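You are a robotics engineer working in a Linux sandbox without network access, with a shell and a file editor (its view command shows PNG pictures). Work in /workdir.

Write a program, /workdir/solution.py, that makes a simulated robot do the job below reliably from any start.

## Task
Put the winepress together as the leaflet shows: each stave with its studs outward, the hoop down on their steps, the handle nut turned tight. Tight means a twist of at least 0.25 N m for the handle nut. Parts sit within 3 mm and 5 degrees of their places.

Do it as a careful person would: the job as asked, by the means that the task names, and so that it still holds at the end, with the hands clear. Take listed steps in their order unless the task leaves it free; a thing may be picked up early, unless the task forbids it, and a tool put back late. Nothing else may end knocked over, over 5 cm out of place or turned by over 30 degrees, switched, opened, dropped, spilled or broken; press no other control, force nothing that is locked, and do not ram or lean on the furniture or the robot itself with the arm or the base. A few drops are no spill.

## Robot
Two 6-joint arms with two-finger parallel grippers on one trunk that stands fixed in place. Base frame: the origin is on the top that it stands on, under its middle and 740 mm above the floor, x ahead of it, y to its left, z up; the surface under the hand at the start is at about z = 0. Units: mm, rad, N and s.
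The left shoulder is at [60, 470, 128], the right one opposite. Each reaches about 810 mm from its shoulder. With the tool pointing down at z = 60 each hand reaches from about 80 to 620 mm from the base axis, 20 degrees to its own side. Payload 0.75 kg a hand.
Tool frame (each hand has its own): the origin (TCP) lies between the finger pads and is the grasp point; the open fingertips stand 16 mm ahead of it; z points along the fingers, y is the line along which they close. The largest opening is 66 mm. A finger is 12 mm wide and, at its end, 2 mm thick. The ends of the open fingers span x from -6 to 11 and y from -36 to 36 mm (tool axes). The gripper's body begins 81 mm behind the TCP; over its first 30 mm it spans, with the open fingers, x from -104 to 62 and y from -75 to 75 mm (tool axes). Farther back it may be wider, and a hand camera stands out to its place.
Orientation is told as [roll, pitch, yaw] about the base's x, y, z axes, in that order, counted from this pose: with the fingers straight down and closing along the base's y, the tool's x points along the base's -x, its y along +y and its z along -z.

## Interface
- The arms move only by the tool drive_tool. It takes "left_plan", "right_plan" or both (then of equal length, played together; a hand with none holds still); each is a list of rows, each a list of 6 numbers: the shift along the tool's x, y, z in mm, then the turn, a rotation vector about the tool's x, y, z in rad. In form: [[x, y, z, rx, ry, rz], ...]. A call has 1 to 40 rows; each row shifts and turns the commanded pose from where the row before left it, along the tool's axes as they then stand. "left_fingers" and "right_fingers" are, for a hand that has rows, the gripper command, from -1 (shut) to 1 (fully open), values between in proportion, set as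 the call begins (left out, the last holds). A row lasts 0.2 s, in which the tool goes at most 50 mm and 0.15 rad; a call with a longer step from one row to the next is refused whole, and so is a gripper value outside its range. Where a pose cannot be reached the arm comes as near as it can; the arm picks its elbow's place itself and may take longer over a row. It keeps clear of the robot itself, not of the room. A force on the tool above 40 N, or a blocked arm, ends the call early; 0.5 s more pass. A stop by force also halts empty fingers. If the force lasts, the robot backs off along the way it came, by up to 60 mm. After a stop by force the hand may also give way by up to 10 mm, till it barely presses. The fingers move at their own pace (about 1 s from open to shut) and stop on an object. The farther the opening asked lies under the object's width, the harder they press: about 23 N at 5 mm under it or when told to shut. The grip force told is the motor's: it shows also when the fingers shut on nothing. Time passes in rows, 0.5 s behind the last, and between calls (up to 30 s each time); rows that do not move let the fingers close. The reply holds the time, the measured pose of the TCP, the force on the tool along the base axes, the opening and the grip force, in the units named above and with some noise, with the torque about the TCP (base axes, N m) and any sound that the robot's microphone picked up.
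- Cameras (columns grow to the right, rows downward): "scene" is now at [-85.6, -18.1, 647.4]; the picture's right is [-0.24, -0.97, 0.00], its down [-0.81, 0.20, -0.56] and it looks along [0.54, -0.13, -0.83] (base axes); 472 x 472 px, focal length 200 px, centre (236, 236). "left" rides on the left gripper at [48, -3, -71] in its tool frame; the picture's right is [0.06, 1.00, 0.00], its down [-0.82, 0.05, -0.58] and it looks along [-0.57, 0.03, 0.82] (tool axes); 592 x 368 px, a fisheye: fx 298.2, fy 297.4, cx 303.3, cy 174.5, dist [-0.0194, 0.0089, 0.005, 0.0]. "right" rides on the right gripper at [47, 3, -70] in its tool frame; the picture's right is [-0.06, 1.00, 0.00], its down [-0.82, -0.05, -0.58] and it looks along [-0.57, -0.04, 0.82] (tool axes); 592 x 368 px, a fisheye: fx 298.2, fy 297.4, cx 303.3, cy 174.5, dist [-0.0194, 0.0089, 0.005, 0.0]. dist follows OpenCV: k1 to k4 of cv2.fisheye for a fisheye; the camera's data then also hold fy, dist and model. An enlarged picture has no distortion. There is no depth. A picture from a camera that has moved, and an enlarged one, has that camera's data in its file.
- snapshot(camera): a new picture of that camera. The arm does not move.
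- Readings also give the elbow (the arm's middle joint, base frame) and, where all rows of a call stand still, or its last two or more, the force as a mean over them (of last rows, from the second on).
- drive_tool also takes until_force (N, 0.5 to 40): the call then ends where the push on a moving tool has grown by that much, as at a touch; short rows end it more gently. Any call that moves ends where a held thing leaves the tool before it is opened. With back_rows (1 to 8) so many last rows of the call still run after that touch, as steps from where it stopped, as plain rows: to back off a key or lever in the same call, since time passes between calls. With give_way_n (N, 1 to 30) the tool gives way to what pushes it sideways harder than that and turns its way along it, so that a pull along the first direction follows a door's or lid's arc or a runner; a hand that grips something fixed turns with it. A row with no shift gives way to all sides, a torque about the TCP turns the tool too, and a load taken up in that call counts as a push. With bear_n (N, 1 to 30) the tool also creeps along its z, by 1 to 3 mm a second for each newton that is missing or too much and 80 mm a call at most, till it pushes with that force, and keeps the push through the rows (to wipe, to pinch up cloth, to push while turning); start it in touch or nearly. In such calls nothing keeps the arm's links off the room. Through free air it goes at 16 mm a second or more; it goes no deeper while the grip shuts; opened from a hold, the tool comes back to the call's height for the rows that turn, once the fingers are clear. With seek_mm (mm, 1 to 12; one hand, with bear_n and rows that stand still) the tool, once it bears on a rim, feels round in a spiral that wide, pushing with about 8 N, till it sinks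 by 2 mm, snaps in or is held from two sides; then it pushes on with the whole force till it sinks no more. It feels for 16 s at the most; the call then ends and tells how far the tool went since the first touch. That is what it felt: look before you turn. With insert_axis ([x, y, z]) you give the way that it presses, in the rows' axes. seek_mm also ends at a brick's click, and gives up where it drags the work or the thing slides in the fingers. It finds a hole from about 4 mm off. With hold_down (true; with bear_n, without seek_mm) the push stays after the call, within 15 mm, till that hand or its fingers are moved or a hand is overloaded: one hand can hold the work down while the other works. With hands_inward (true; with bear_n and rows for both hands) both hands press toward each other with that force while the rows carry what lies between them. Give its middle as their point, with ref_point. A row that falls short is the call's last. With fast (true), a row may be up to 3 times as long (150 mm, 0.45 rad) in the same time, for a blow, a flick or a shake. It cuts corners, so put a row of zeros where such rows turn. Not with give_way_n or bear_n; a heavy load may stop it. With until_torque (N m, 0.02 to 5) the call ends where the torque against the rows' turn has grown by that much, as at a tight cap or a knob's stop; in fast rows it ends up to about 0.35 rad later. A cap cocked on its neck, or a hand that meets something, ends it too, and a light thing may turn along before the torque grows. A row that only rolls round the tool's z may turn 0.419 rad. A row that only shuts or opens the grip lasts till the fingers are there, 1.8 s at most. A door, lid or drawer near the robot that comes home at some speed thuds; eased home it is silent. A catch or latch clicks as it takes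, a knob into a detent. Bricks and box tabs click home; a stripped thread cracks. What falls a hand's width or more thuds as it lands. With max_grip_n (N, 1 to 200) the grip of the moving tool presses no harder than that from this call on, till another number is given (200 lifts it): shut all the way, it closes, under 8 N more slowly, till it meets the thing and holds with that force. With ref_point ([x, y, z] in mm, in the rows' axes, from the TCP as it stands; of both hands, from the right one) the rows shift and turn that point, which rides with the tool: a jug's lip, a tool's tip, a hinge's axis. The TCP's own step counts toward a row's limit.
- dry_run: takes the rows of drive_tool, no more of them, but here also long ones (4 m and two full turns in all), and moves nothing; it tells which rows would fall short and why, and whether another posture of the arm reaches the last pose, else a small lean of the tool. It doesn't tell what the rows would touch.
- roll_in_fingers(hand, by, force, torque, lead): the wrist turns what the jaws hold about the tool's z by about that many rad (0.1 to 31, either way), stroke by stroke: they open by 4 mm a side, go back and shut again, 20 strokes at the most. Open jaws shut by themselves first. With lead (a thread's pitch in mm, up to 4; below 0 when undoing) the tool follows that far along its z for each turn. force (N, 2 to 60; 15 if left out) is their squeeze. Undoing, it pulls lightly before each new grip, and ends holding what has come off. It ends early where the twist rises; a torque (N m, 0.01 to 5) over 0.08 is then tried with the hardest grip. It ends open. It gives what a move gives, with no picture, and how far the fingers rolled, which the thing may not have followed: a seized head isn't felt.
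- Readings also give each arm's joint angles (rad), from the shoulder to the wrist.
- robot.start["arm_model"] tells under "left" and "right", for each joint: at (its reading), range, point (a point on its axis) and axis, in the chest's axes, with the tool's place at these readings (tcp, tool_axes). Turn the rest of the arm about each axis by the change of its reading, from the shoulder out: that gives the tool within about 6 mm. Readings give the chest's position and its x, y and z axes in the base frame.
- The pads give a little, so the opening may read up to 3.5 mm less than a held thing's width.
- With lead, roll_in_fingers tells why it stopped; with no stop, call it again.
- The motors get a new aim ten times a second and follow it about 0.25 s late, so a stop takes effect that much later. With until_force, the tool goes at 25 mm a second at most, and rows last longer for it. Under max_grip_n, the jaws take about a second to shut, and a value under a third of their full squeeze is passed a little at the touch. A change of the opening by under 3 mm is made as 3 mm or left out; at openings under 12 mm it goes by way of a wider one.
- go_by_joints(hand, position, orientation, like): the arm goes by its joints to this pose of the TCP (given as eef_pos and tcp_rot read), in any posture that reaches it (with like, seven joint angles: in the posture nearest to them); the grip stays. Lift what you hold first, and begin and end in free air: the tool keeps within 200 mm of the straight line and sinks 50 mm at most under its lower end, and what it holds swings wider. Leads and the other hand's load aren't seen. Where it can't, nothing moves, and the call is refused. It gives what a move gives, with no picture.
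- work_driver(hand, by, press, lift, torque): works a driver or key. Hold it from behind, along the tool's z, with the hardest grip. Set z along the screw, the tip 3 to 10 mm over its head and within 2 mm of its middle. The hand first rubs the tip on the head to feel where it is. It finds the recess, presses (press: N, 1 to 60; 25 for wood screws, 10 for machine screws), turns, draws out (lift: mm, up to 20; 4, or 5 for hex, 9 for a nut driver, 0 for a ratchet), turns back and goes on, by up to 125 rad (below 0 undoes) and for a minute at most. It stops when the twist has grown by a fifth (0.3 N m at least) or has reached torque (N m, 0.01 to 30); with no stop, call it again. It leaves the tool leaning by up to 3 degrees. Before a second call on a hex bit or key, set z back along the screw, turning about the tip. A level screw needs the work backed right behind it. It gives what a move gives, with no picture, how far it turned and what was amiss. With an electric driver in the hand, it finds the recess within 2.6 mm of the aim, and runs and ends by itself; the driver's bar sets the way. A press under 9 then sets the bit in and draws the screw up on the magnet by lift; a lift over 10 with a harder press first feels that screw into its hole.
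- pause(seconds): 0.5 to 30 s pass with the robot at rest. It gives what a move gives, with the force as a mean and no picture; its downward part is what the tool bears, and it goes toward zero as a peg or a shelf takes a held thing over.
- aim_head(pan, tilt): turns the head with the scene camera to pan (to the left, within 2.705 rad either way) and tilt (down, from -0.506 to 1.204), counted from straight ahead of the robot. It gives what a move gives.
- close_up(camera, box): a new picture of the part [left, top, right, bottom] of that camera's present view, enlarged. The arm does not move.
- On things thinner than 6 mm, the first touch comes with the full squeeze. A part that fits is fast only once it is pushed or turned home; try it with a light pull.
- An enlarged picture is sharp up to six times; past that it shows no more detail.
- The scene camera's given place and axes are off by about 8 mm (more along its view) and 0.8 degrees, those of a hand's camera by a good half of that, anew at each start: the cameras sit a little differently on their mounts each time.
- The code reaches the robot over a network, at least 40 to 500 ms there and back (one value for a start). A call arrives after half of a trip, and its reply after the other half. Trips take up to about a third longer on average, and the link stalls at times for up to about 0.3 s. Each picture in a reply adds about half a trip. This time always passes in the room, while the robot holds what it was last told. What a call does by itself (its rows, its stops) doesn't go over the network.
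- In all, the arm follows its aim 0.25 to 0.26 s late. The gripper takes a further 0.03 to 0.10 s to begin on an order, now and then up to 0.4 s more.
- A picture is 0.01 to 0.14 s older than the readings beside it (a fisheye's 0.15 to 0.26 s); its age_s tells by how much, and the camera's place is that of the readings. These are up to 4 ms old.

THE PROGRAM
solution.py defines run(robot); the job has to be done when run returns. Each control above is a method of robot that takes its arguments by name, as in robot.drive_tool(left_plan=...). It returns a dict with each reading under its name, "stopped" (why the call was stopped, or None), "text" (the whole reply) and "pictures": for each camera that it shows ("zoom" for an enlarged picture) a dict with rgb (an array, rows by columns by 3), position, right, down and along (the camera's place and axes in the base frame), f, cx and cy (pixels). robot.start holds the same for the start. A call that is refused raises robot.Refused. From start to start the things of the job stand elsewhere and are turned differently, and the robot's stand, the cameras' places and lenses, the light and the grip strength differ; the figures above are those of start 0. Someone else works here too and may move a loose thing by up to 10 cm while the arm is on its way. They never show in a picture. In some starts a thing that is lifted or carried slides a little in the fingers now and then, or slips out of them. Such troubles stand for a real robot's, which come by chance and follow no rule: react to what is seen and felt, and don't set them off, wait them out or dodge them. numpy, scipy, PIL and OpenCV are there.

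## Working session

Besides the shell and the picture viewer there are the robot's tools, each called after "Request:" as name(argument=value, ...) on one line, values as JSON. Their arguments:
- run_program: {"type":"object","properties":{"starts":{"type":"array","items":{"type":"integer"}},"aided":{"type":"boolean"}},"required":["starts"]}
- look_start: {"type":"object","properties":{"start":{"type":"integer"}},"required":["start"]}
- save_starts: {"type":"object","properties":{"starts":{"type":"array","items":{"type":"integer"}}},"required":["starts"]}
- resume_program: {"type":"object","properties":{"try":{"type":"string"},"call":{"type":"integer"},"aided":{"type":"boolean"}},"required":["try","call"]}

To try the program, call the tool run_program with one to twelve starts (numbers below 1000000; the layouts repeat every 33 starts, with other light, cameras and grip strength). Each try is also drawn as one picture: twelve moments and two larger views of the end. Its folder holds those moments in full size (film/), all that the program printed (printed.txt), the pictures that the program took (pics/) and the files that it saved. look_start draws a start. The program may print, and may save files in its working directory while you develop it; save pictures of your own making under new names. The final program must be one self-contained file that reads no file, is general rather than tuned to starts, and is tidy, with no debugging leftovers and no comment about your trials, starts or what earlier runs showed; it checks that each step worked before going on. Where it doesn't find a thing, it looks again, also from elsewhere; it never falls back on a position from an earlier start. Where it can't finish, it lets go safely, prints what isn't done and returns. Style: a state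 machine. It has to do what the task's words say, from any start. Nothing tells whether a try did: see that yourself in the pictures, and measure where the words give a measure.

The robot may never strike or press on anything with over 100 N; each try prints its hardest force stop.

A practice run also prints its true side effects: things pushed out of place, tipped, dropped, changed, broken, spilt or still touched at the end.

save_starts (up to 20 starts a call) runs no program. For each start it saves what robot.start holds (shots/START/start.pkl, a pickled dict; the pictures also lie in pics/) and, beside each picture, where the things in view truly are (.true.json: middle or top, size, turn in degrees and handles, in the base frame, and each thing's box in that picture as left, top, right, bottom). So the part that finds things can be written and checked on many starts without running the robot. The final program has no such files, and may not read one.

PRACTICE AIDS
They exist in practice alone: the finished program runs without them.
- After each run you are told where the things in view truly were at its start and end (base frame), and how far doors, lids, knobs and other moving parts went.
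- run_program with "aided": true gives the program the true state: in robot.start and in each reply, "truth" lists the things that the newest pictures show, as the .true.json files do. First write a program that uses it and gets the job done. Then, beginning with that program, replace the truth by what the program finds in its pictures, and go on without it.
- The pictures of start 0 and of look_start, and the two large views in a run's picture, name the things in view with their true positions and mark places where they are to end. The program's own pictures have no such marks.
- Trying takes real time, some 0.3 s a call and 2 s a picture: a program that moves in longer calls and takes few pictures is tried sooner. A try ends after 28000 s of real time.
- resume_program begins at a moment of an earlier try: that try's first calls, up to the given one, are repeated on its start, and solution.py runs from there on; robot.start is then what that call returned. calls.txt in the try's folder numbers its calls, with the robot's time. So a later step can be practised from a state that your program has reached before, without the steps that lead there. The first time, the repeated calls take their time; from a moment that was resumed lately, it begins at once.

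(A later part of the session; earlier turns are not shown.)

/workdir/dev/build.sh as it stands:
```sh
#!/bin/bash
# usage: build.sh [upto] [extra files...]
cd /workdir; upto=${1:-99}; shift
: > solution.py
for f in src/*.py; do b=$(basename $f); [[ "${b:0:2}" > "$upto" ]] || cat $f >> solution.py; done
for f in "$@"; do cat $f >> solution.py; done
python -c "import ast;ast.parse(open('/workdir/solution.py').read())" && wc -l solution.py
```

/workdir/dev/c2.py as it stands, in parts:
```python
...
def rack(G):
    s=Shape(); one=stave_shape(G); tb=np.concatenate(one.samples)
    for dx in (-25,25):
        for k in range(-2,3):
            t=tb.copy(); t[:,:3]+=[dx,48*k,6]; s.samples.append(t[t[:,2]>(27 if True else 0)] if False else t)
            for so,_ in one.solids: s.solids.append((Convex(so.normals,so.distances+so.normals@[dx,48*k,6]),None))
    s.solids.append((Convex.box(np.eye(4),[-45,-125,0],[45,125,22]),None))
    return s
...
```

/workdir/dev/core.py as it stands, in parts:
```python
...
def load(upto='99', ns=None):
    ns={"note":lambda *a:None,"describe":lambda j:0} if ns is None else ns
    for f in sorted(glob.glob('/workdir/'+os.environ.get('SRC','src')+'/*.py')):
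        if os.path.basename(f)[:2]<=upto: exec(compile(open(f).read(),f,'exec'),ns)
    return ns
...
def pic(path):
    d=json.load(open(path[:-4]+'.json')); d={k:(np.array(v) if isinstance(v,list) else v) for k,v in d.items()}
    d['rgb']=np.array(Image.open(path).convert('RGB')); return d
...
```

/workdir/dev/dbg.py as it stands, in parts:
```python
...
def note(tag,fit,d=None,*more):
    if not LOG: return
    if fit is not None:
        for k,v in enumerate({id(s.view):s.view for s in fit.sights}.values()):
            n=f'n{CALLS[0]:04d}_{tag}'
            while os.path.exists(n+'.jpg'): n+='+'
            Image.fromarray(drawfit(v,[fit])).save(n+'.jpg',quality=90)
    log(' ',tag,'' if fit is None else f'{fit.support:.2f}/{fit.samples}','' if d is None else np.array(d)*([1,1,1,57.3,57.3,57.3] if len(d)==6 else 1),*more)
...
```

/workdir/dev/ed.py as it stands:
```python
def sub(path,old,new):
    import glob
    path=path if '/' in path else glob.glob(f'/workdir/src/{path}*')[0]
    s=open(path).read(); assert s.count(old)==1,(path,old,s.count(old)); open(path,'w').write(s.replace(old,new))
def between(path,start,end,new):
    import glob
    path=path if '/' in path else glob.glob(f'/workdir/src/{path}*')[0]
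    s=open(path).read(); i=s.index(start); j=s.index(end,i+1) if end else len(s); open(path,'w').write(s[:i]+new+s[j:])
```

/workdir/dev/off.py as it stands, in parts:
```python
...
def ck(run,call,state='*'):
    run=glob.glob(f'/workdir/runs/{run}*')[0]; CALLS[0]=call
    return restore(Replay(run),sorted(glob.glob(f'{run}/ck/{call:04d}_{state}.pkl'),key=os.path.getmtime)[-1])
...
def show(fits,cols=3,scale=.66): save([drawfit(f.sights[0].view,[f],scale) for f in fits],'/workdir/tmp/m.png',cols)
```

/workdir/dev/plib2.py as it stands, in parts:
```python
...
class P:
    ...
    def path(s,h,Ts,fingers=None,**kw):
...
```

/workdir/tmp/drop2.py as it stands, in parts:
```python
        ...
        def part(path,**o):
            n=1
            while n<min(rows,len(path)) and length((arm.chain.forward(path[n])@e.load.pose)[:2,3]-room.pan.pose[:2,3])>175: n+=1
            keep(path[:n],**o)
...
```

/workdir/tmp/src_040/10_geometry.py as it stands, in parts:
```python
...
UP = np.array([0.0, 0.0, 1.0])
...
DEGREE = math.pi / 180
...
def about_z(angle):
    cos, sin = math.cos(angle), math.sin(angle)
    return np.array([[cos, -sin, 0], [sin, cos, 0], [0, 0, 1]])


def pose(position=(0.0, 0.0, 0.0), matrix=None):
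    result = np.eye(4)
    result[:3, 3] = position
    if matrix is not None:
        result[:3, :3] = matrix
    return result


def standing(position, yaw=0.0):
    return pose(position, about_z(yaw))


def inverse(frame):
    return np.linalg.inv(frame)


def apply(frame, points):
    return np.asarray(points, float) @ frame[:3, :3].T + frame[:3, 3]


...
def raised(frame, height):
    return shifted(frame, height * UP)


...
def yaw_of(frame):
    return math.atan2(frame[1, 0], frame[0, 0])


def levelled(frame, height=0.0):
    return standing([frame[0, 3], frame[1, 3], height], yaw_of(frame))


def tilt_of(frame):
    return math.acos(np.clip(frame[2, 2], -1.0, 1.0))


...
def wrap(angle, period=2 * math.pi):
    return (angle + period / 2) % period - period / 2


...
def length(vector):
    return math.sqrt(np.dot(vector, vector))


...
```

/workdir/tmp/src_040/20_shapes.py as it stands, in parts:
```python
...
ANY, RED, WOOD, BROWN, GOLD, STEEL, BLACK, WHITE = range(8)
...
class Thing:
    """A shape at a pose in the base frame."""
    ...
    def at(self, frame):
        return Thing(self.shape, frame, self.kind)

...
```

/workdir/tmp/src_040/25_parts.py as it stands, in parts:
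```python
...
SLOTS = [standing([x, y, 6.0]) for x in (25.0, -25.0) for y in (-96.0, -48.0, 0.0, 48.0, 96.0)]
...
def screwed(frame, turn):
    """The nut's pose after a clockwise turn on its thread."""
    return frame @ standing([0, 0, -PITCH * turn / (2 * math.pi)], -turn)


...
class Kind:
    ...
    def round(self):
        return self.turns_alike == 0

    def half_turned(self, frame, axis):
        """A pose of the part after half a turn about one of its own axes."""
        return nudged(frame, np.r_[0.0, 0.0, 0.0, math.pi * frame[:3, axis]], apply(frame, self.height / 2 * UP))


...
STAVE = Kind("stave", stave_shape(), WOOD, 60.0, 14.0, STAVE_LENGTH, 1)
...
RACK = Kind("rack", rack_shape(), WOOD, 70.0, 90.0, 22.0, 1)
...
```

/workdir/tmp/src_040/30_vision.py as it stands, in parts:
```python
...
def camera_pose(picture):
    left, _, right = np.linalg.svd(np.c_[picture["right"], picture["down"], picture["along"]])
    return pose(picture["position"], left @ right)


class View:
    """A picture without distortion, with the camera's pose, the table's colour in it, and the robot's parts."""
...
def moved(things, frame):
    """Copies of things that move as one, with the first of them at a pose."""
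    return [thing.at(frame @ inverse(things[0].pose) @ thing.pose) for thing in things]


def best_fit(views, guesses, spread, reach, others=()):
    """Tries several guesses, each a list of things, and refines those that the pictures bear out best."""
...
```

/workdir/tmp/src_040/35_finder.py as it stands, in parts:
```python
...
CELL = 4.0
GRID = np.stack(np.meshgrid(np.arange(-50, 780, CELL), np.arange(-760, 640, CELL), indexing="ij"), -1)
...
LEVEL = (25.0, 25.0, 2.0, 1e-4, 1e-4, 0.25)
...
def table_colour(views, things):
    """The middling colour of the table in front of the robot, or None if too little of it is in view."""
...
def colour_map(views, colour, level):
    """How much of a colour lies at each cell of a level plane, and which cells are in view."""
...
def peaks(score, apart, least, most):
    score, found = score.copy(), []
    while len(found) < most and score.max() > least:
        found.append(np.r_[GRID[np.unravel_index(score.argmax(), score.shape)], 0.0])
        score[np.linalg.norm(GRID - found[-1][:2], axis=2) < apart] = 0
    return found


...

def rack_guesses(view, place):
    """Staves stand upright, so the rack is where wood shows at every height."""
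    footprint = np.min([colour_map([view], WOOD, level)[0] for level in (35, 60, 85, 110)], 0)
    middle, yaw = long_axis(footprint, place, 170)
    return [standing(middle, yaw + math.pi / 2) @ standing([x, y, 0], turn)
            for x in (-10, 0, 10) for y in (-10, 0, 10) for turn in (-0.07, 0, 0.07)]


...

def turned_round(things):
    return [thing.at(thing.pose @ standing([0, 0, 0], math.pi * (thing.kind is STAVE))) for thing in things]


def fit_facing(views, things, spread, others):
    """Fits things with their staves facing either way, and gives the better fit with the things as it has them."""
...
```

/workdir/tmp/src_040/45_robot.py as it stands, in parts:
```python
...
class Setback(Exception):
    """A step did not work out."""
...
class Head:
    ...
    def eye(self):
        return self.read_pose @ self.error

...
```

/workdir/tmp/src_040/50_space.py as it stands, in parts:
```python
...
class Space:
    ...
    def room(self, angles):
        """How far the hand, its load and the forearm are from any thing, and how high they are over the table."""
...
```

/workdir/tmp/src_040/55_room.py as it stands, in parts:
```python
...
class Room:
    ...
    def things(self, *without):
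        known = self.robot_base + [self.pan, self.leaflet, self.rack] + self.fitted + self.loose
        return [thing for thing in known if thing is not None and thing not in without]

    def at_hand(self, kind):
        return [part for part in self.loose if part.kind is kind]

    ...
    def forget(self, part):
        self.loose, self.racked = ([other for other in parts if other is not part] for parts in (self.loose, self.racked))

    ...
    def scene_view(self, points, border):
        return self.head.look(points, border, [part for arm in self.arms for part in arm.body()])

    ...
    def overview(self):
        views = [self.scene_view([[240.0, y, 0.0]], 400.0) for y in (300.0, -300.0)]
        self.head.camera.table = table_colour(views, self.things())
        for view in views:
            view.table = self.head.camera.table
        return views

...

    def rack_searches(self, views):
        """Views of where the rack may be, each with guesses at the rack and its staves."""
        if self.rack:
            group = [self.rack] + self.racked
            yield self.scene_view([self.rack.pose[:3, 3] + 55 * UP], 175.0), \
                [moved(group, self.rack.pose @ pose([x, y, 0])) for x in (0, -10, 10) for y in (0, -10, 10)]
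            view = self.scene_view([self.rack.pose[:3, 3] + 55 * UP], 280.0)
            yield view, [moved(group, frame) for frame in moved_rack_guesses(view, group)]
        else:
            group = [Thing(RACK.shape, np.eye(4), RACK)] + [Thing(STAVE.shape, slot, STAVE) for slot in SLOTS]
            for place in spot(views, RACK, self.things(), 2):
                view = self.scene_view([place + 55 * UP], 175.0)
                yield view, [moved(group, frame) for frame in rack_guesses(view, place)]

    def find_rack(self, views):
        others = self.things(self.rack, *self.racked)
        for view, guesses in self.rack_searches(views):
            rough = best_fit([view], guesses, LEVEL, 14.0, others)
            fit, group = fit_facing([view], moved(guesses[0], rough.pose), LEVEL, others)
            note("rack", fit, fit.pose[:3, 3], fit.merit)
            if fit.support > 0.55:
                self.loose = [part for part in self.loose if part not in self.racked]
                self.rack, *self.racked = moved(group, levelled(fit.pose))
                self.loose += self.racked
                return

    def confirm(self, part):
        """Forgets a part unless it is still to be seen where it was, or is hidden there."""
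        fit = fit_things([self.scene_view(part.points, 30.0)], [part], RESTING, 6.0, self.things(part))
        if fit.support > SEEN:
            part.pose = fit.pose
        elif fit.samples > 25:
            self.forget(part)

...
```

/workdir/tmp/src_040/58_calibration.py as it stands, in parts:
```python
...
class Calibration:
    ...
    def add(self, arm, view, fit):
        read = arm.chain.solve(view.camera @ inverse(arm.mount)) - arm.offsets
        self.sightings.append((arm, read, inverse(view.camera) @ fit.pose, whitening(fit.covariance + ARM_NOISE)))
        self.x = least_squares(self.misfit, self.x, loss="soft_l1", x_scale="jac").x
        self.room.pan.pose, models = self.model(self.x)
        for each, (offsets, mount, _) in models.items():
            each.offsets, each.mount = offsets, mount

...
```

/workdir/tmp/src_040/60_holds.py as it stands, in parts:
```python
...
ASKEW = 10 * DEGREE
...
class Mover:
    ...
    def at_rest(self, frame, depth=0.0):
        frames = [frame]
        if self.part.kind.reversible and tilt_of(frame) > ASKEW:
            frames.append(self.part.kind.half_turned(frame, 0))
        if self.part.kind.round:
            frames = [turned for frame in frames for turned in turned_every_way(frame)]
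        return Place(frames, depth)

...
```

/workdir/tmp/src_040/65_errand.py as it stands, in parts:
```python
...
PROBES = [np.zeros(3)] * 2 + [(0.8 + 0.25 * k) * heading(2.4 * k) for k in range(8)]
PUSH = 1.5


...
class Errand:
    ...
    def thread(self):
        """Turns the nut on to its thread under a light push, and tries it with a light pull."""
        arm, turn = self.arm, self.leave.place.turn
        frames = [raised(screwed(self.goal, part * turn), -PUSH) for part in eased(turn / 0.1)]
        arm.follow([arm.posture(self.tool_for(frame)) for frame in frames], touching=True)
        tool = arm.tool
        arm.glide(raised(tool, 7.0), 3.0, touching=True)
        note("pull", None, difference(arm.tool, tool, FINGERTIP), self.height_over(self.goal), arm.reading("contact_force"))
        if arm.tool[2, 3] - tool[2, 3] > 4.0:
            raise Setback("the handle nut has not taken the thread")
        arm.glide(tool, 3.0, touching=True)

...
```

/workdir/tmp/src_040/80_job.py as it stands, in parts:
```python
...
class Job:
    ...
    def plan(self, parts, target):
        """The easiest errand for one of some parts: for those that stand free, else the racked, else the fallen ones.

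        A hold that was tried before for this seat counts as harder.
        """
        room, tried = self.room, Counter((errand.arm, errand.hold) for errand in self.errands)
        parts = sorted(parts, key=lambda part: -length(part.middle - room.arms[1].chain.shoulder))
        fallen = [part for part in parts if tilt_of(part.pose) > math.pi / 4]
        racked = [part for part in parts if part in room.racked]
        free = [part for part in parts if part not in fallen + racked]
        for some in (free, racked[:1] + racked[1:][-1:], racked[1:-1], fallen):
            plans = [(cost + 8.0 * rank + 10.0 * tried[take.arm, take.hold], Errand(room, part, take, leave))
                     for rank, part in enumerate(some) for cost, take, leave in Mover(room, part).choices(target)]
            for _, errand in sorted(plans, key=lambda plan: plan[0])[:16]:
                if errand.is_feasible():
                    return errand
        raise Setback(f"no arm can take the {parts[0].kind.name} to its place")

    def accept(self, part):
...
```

```bash
cd /workdir; cat > tmp/e.py <<'E'
exec(open('/workdir/dev/ed.py').read())
sub('60','''        frames = [frame]
        if self.part.kind.reversible and tilt_of(frame) > ASKEW:
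            frames.append(self.part.kind.half_turned(frame, 0))
''','''        """The place of the part at a pose, which is raised if it was measured to reach into the table."""
        frames = [raised(frame, max(-self.part.at(frame).bottom, 0.0))]
        if self.part.kind.reversible and tilt_of(frame) > ASKEW:
            frames.append(self.part.kind.half_turned(frames[0], 0))
''')
sub('65','PUSH = 1.5\n','PUSH, THREADING_PUSH = 1.5, 4.0\n')
sub('65','raised(screwed(self.goal, part * turn), -PUSH)','raised(screwed(self.goal, part * turn), -THREADING_PUSH)')
sub('65','tool[2, 3] > 4.0:','tool[2, 3] > 3.0:')
sub('80','''        raise Setback(f"no arm can take the {parts[0].kind.name} to its place")
''','''        doubtful = parts[self.setbacks % len(parts)]
        room.forget(doubtful)
        self.last_place = doubtful.middle
        raise Setback(f"no arm can take the {doubtful.kind.name} to its place")
''')
sub('80','''        A hold that was tried before for this seat counts as harder.
''','''        A hold that was tried before for this seat counts as harder. With no errand, a part has to be traced anew.
''')
between('35','def rack_guesses(','def turned_round','''def pattern_sum(values, points):
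    """At each cell, the sum of the values at some points counted from that cell."""
    kernel = np.zeros((81, 81))
    np.add.at(kernel, tuple(np.rint(points[:, :2] / CELL).astype(int).T + 40), 1.0)
    return cv2.filter2D(values, -1, kernel, borderType=cv2.BORDER_CONSTANT)


def rack_guesses(views, group):
    """For the two places where the views show most of the colours of a rack and its staves, the poses worth trying."""
    feet = np.reshape([apply(inverse(group[0].pose), stave.pose[:3, 3]) for stave in group[1:]], (-1, 3))
    rim = np.array([[x, y, 0.0] for x in (-40, 40) for y in range(-120, 121, 24)] + [[0, -120, 0], [0, 120, 0]])
    board = colour_map(views, BROWN, 20.0)[0] + 0.3 * colour_map(views, WOOD, 20.0)[0]
    wood = sum(colour_map(views, WOOD, level)[0] for level in (50.0, 75.0, 100.0)) / 2
    found = []
    for yaw in np.arange(0, 360, 5) * DEGREE:
        score = sum(pattern_sum(values, points @ about_z(yaw).T)
                    for values, points in ((board, rim), (-0.7 * board, rim * [1.7, 1.2, 0]), (wood, feet)))
        found += [(-score[tuple(((place[:2] - GRID[0, 0]) / CELL).astype(int))], standing(place, yaw))
                  for place in peaks(score, 20.0, 1.0, 4)]
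    frames = [frame for _, frame in sorted(found, key=lambda pair: pair[0])]
    near = [length(frame[:3, 3] - frames[0][:3, 3]) < 110 for frame in frames]
    places = [[frame for frame, is_near in zip(frames, near) if is_near == which][:24] for which in (True, False)]
    return [frames for frames in places if frames]


''')
between('55','    def rack_searches','    def confirm','''    def rack_searches(self, views):
        """Lists of guesses at the rack with its staves: where it was, and then wherever its colours show."""
        if self.rack:
            group = [self.rack] + self.racked
            yield [moved(group, self.rack.pose @ pose([x, y, 0])) for x in (0, -10, 10) for y in (0, -10, 10)]
        else:
            group = [Thing(RACK.shape, np.eye(4), RACK)] + [Thing(STAVE.shape, slot, STAVE) for slot in SLOTS]
        for frames in rack_guesses(views, group):
            yield [moved(group, frame) for frame in frames]

    def find_rack(self, views):
        staves = self.racked if self.rack else self.at_hand(STAVE)
        others = self.things(self.rack, *staves)
        for guesses in self.rack_searches(views):
            view = self.scene_view([guesses[0][0].pose[:3, 3] + 55 * UP], 190.0)
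            rough = best_fit([view], guesses, LEVEL, 14.0, others)
            fit, group = fit_facing([view], moved(guesses[0], rough.pose), LEVEL, others)
            note("rack", fit, fit.pose[:3, 3], fit.merit)
            if fit.support > 0.55:
                self.loose = [part for part in self.loose if part not in staves]
                self.rack, *self.racked = moved(group, levelled(fit.pose))
                self.loose += self.racked
                return

''')
E
python tmp/e.py; ls shots/0 shots/0/pics; python - <<'E'
import json,glob
t=json.load(open(glob.glob('/workdir/shots/0/pics/*scene.true.json')[0])); print(str(t)[:500])
E
cat dev/core.py | head -40
```

```text
shots/0:
pics
start.pkl

shots/0/pics:
000_left.json
000_left.png
000_left.true.json
000_right.json
000_right.png
000_right.true.json
000_scene.json
000_scene.png
000_scene.true.json
{'time_s': 0.0, 'things': [{'name': 'press pan', 'centre': [393.0, -157.0, 100.0], 'size': [195.0, 226.0, 200.0], 'yaw': 179.0, 'tilt': 0, 'foot_top_z': [0.0, 200.0], 'box': [213, 183, 271, 243]}, {'name': 'stave', 'centre': [435.0, 259.0, 62.0], 'size': [28.0, 12.0, 112.0], 'yaw': -92.0, 'tilt': 0, 'foot_top_z': [6.0, 118.0], 'box': [119, 212, 136, 232]}, {'name': 'stave', 'centre': [433.0, 211.0, 62.0], 'size': [28.0, 12.0, 112.0], 'yaw': -92.0, 'tilt': 0, 'foot_top_z': [6.0, 118.0], 'box': [1
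import glob, json, pickle, os, sys
from PIL import Image
def load(upto='99', ns=None):
    ns={"note":lambda *a:None,"describe":lambda j:0} if ns is None else ns
    for f in sorted(glob.glob('/workdir/'+os.environ.get('SRC','src')+'/*.py')):
        if os.path.basename(f)[:2]<=upto: exec(compile(open(f).read(),f,'exec'),ns)
    return ns
import numpy as np, cv2
def pic(path):
    d=json.load(open(path[:-4]+'.json')); d={k:(np.array(v) if isinstance(v,list) else v) for k,v in d.items()}
    d['rgb']=np.array(Image.open(path).convert('RGB')); return d
def draw(view,sights,x,scale=2,gain=1.0):
    im=cv2.resize(np.clip(view.rgb*gain,0,255).astype(np.uint8),None,fx=scale,fy=scale,interpolation=cv2.INTER_CUBIC)
    for s in sights:
        if s.view is not view or not s.measured or not len(s.points): continue
        T=s.placing(x); u=(view.project(s.points@T[:3,:3].T+T[:3,3])+0.5)*scale-0.5
        hits=getattr(s,'hits',np.zeros(len(u)))
        if len(hits)!=len(u): hits=np.zeros(len(u))
        for p,h in zip(u,hits):
            cv2.circle(im,(int(round(p[0]*8)),int(round(p[1]*8))),8 if scale>=1.5 else 6,(0,255,0) if h>0.4 else (0,120,255),-1,cv2.LINE_AA,3)
    return im
def save(ims,out,cols=2):
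    h=max(i.shape[0] for i in ims); w=max(i.shape[1] for i in ims); rows=(len(ims)+cols-1)//cols
    M=np.zeros((rows*h,cols*w,3),np.uint8)
    for k,i in enumerate(ims): M[k//cols*h:k//cols*h+i.shape[0],k%cols*w:k%cols*w+i.shape[1]]=i
    Image.fromarray(M).save(out)
def plot(series,w=560,h=170,title=''):
    im=np.full((h,w,3),255,np.uint8); cols=[(220,0,0),(0,0,0),(0,0,255),(0,160,0),(200,120,0)]
    lo=min(min(s) for s in series); hi=max(max(s) for s in series)+1e-9; n=max(len(s) for s in series)
    for s,c in zip(series,cols):
        p=np.c_[np.arange(len(s))/max(n-1,1)*(w-1),(hi-np.array(s))/(hi-lo)*(h-8)+4]
        cv2.polylines(im,[(p*8).astype(np.int32)],False,c,1,cv2.LINE_AA,3)
    cv2.putText(im,f'{title} {lo:.1f}..{hi:.1f}',(3,12),0,.4,(0,100,0),1,cv2.LINE_AA); im[-1]=0; im[:,-1]=0
    return im
```

```bash
cd /workdir; cat > tmp/t.py <<'E'
exec(open('/workdir/dev/off.py').read())
import json
def rank(G,c,yaw):
    for i,frames in enumerate(G):
        for k,f in enumerate(frames):
            if length((f[:3,3]-c)[:2])<16 and abs(wrap(yaw_of(f)-yaw,math.pi))<0.08: return f'{i}.{k}'
    return 'MISS(%.0f,%.0f)'%(length((G[0][0][:3,3]-c)[:2]),wrap(yaw_of(G[0][0])-yaw,math.pi)/DEGREE)
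full=[Thing(RACK.shape, np.eye(4), RACK)] + [Thing(STAVE.shape, slot, STAVE) for slot in SLOTS]
truth={}; out=[]
for s in range(33):
    p=pic(f'/workdir/shots/{s}/pics/000_scene.png'); T=json.load(open(f'/workdir/shots/{s}/pics/000_scene.true.json'))['things']
    S=[t for t in T if t['name']=='stave']; c=np.mean([t['centre'] for t in S],0); yaw=(S[0]['yaw']-90)*DEGREE; truth[s]=c,yaw
    v=View(p,camera_pose(p)); v.table=table_colour([v],[]); out.append(f'{s}:{len(S)}:'+rank(rack_guesses([v],full),c,yaw))
print(*out)
for run in sorted(glob.glob('/workdir/runs/040*')):
    out=[]
    for f in sorted(glob.glob(run+'/ck/*SURVEY*'))[:7]:
        job=ck(os.path.basename(run),int(os.path.basename(f)[:4]),'SURVEY'); room=job.room; views=room.overview(); t=time.time()
        G=rack_guesses(views,[room.rack]+room.racked if room.rack else full)
        out.append(f'{len(room.racked)}:'+rank(G,*truth[int(run.split('start')[1])%33]))
    print(run[-8:],*out,round(time.time()-t,1))
E
python tmp/t.py
```

```text
0:10:0.0 1:10:0.2 2:10:0.0 3:10:0.0 4:10:0.2 5:10:0.0 6:10:0.0 7:10:0.0 8:10:0.0 9:10:MISS(19,1) 10:10:0.0 11:10:MISS(23,-2) 12:10:0.4 13:10:0.10 14:10:0.4 15:10:0.22 16:10:0.6 17:10:0.6 18:10:0.0 19:10:0.8 20:10:0.0 21:10:MISS(20,-3) 22:10:0.12 23:10:MISS(17,0) 24:10:0.6 25:10:0.10 26:10:0.0 27:10:0.0 28:10:0.6 29:10:0.0 30:10:0.8 31:10:0.4 32:10:0.0
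start121 0:0.0 10:0.0 10:0.0 2.2
start122 0:0.4 10:0.0 1.8
start123 0:0.0 10:0.0 0:0.0 0:0.0 0:0.0 0:0.0 0:0.0 2.6
start124 0:0.0 10:0.0 10:0.0 2.5
_start92 0:0.0 10:0.0 0:0.0 2.3
_start93 0:0.0 10:0.0 10:0.0 2.4
_start94 0:0.0 10:0.0 10:0.0 2.0
_start95 0:0.0 10:0.0 2.3
_start96 0:0.0 10:0.0 10:0.0 2.1
_start97 0:0.0 10:0.0 10:0.0 1:0.0 0:0.0 2.7
_start98 0:0.0 0:0.0 0:0.0 0:0.0 0:0.0 0:0.0 0:0.0 3.0
_start99 0:0.2 10:0.0 7:0.0 2.8
```

```bash
cd /workdir; dev/build.sh 99 dev/dbg.py
```

```text
2561 solution.py
```

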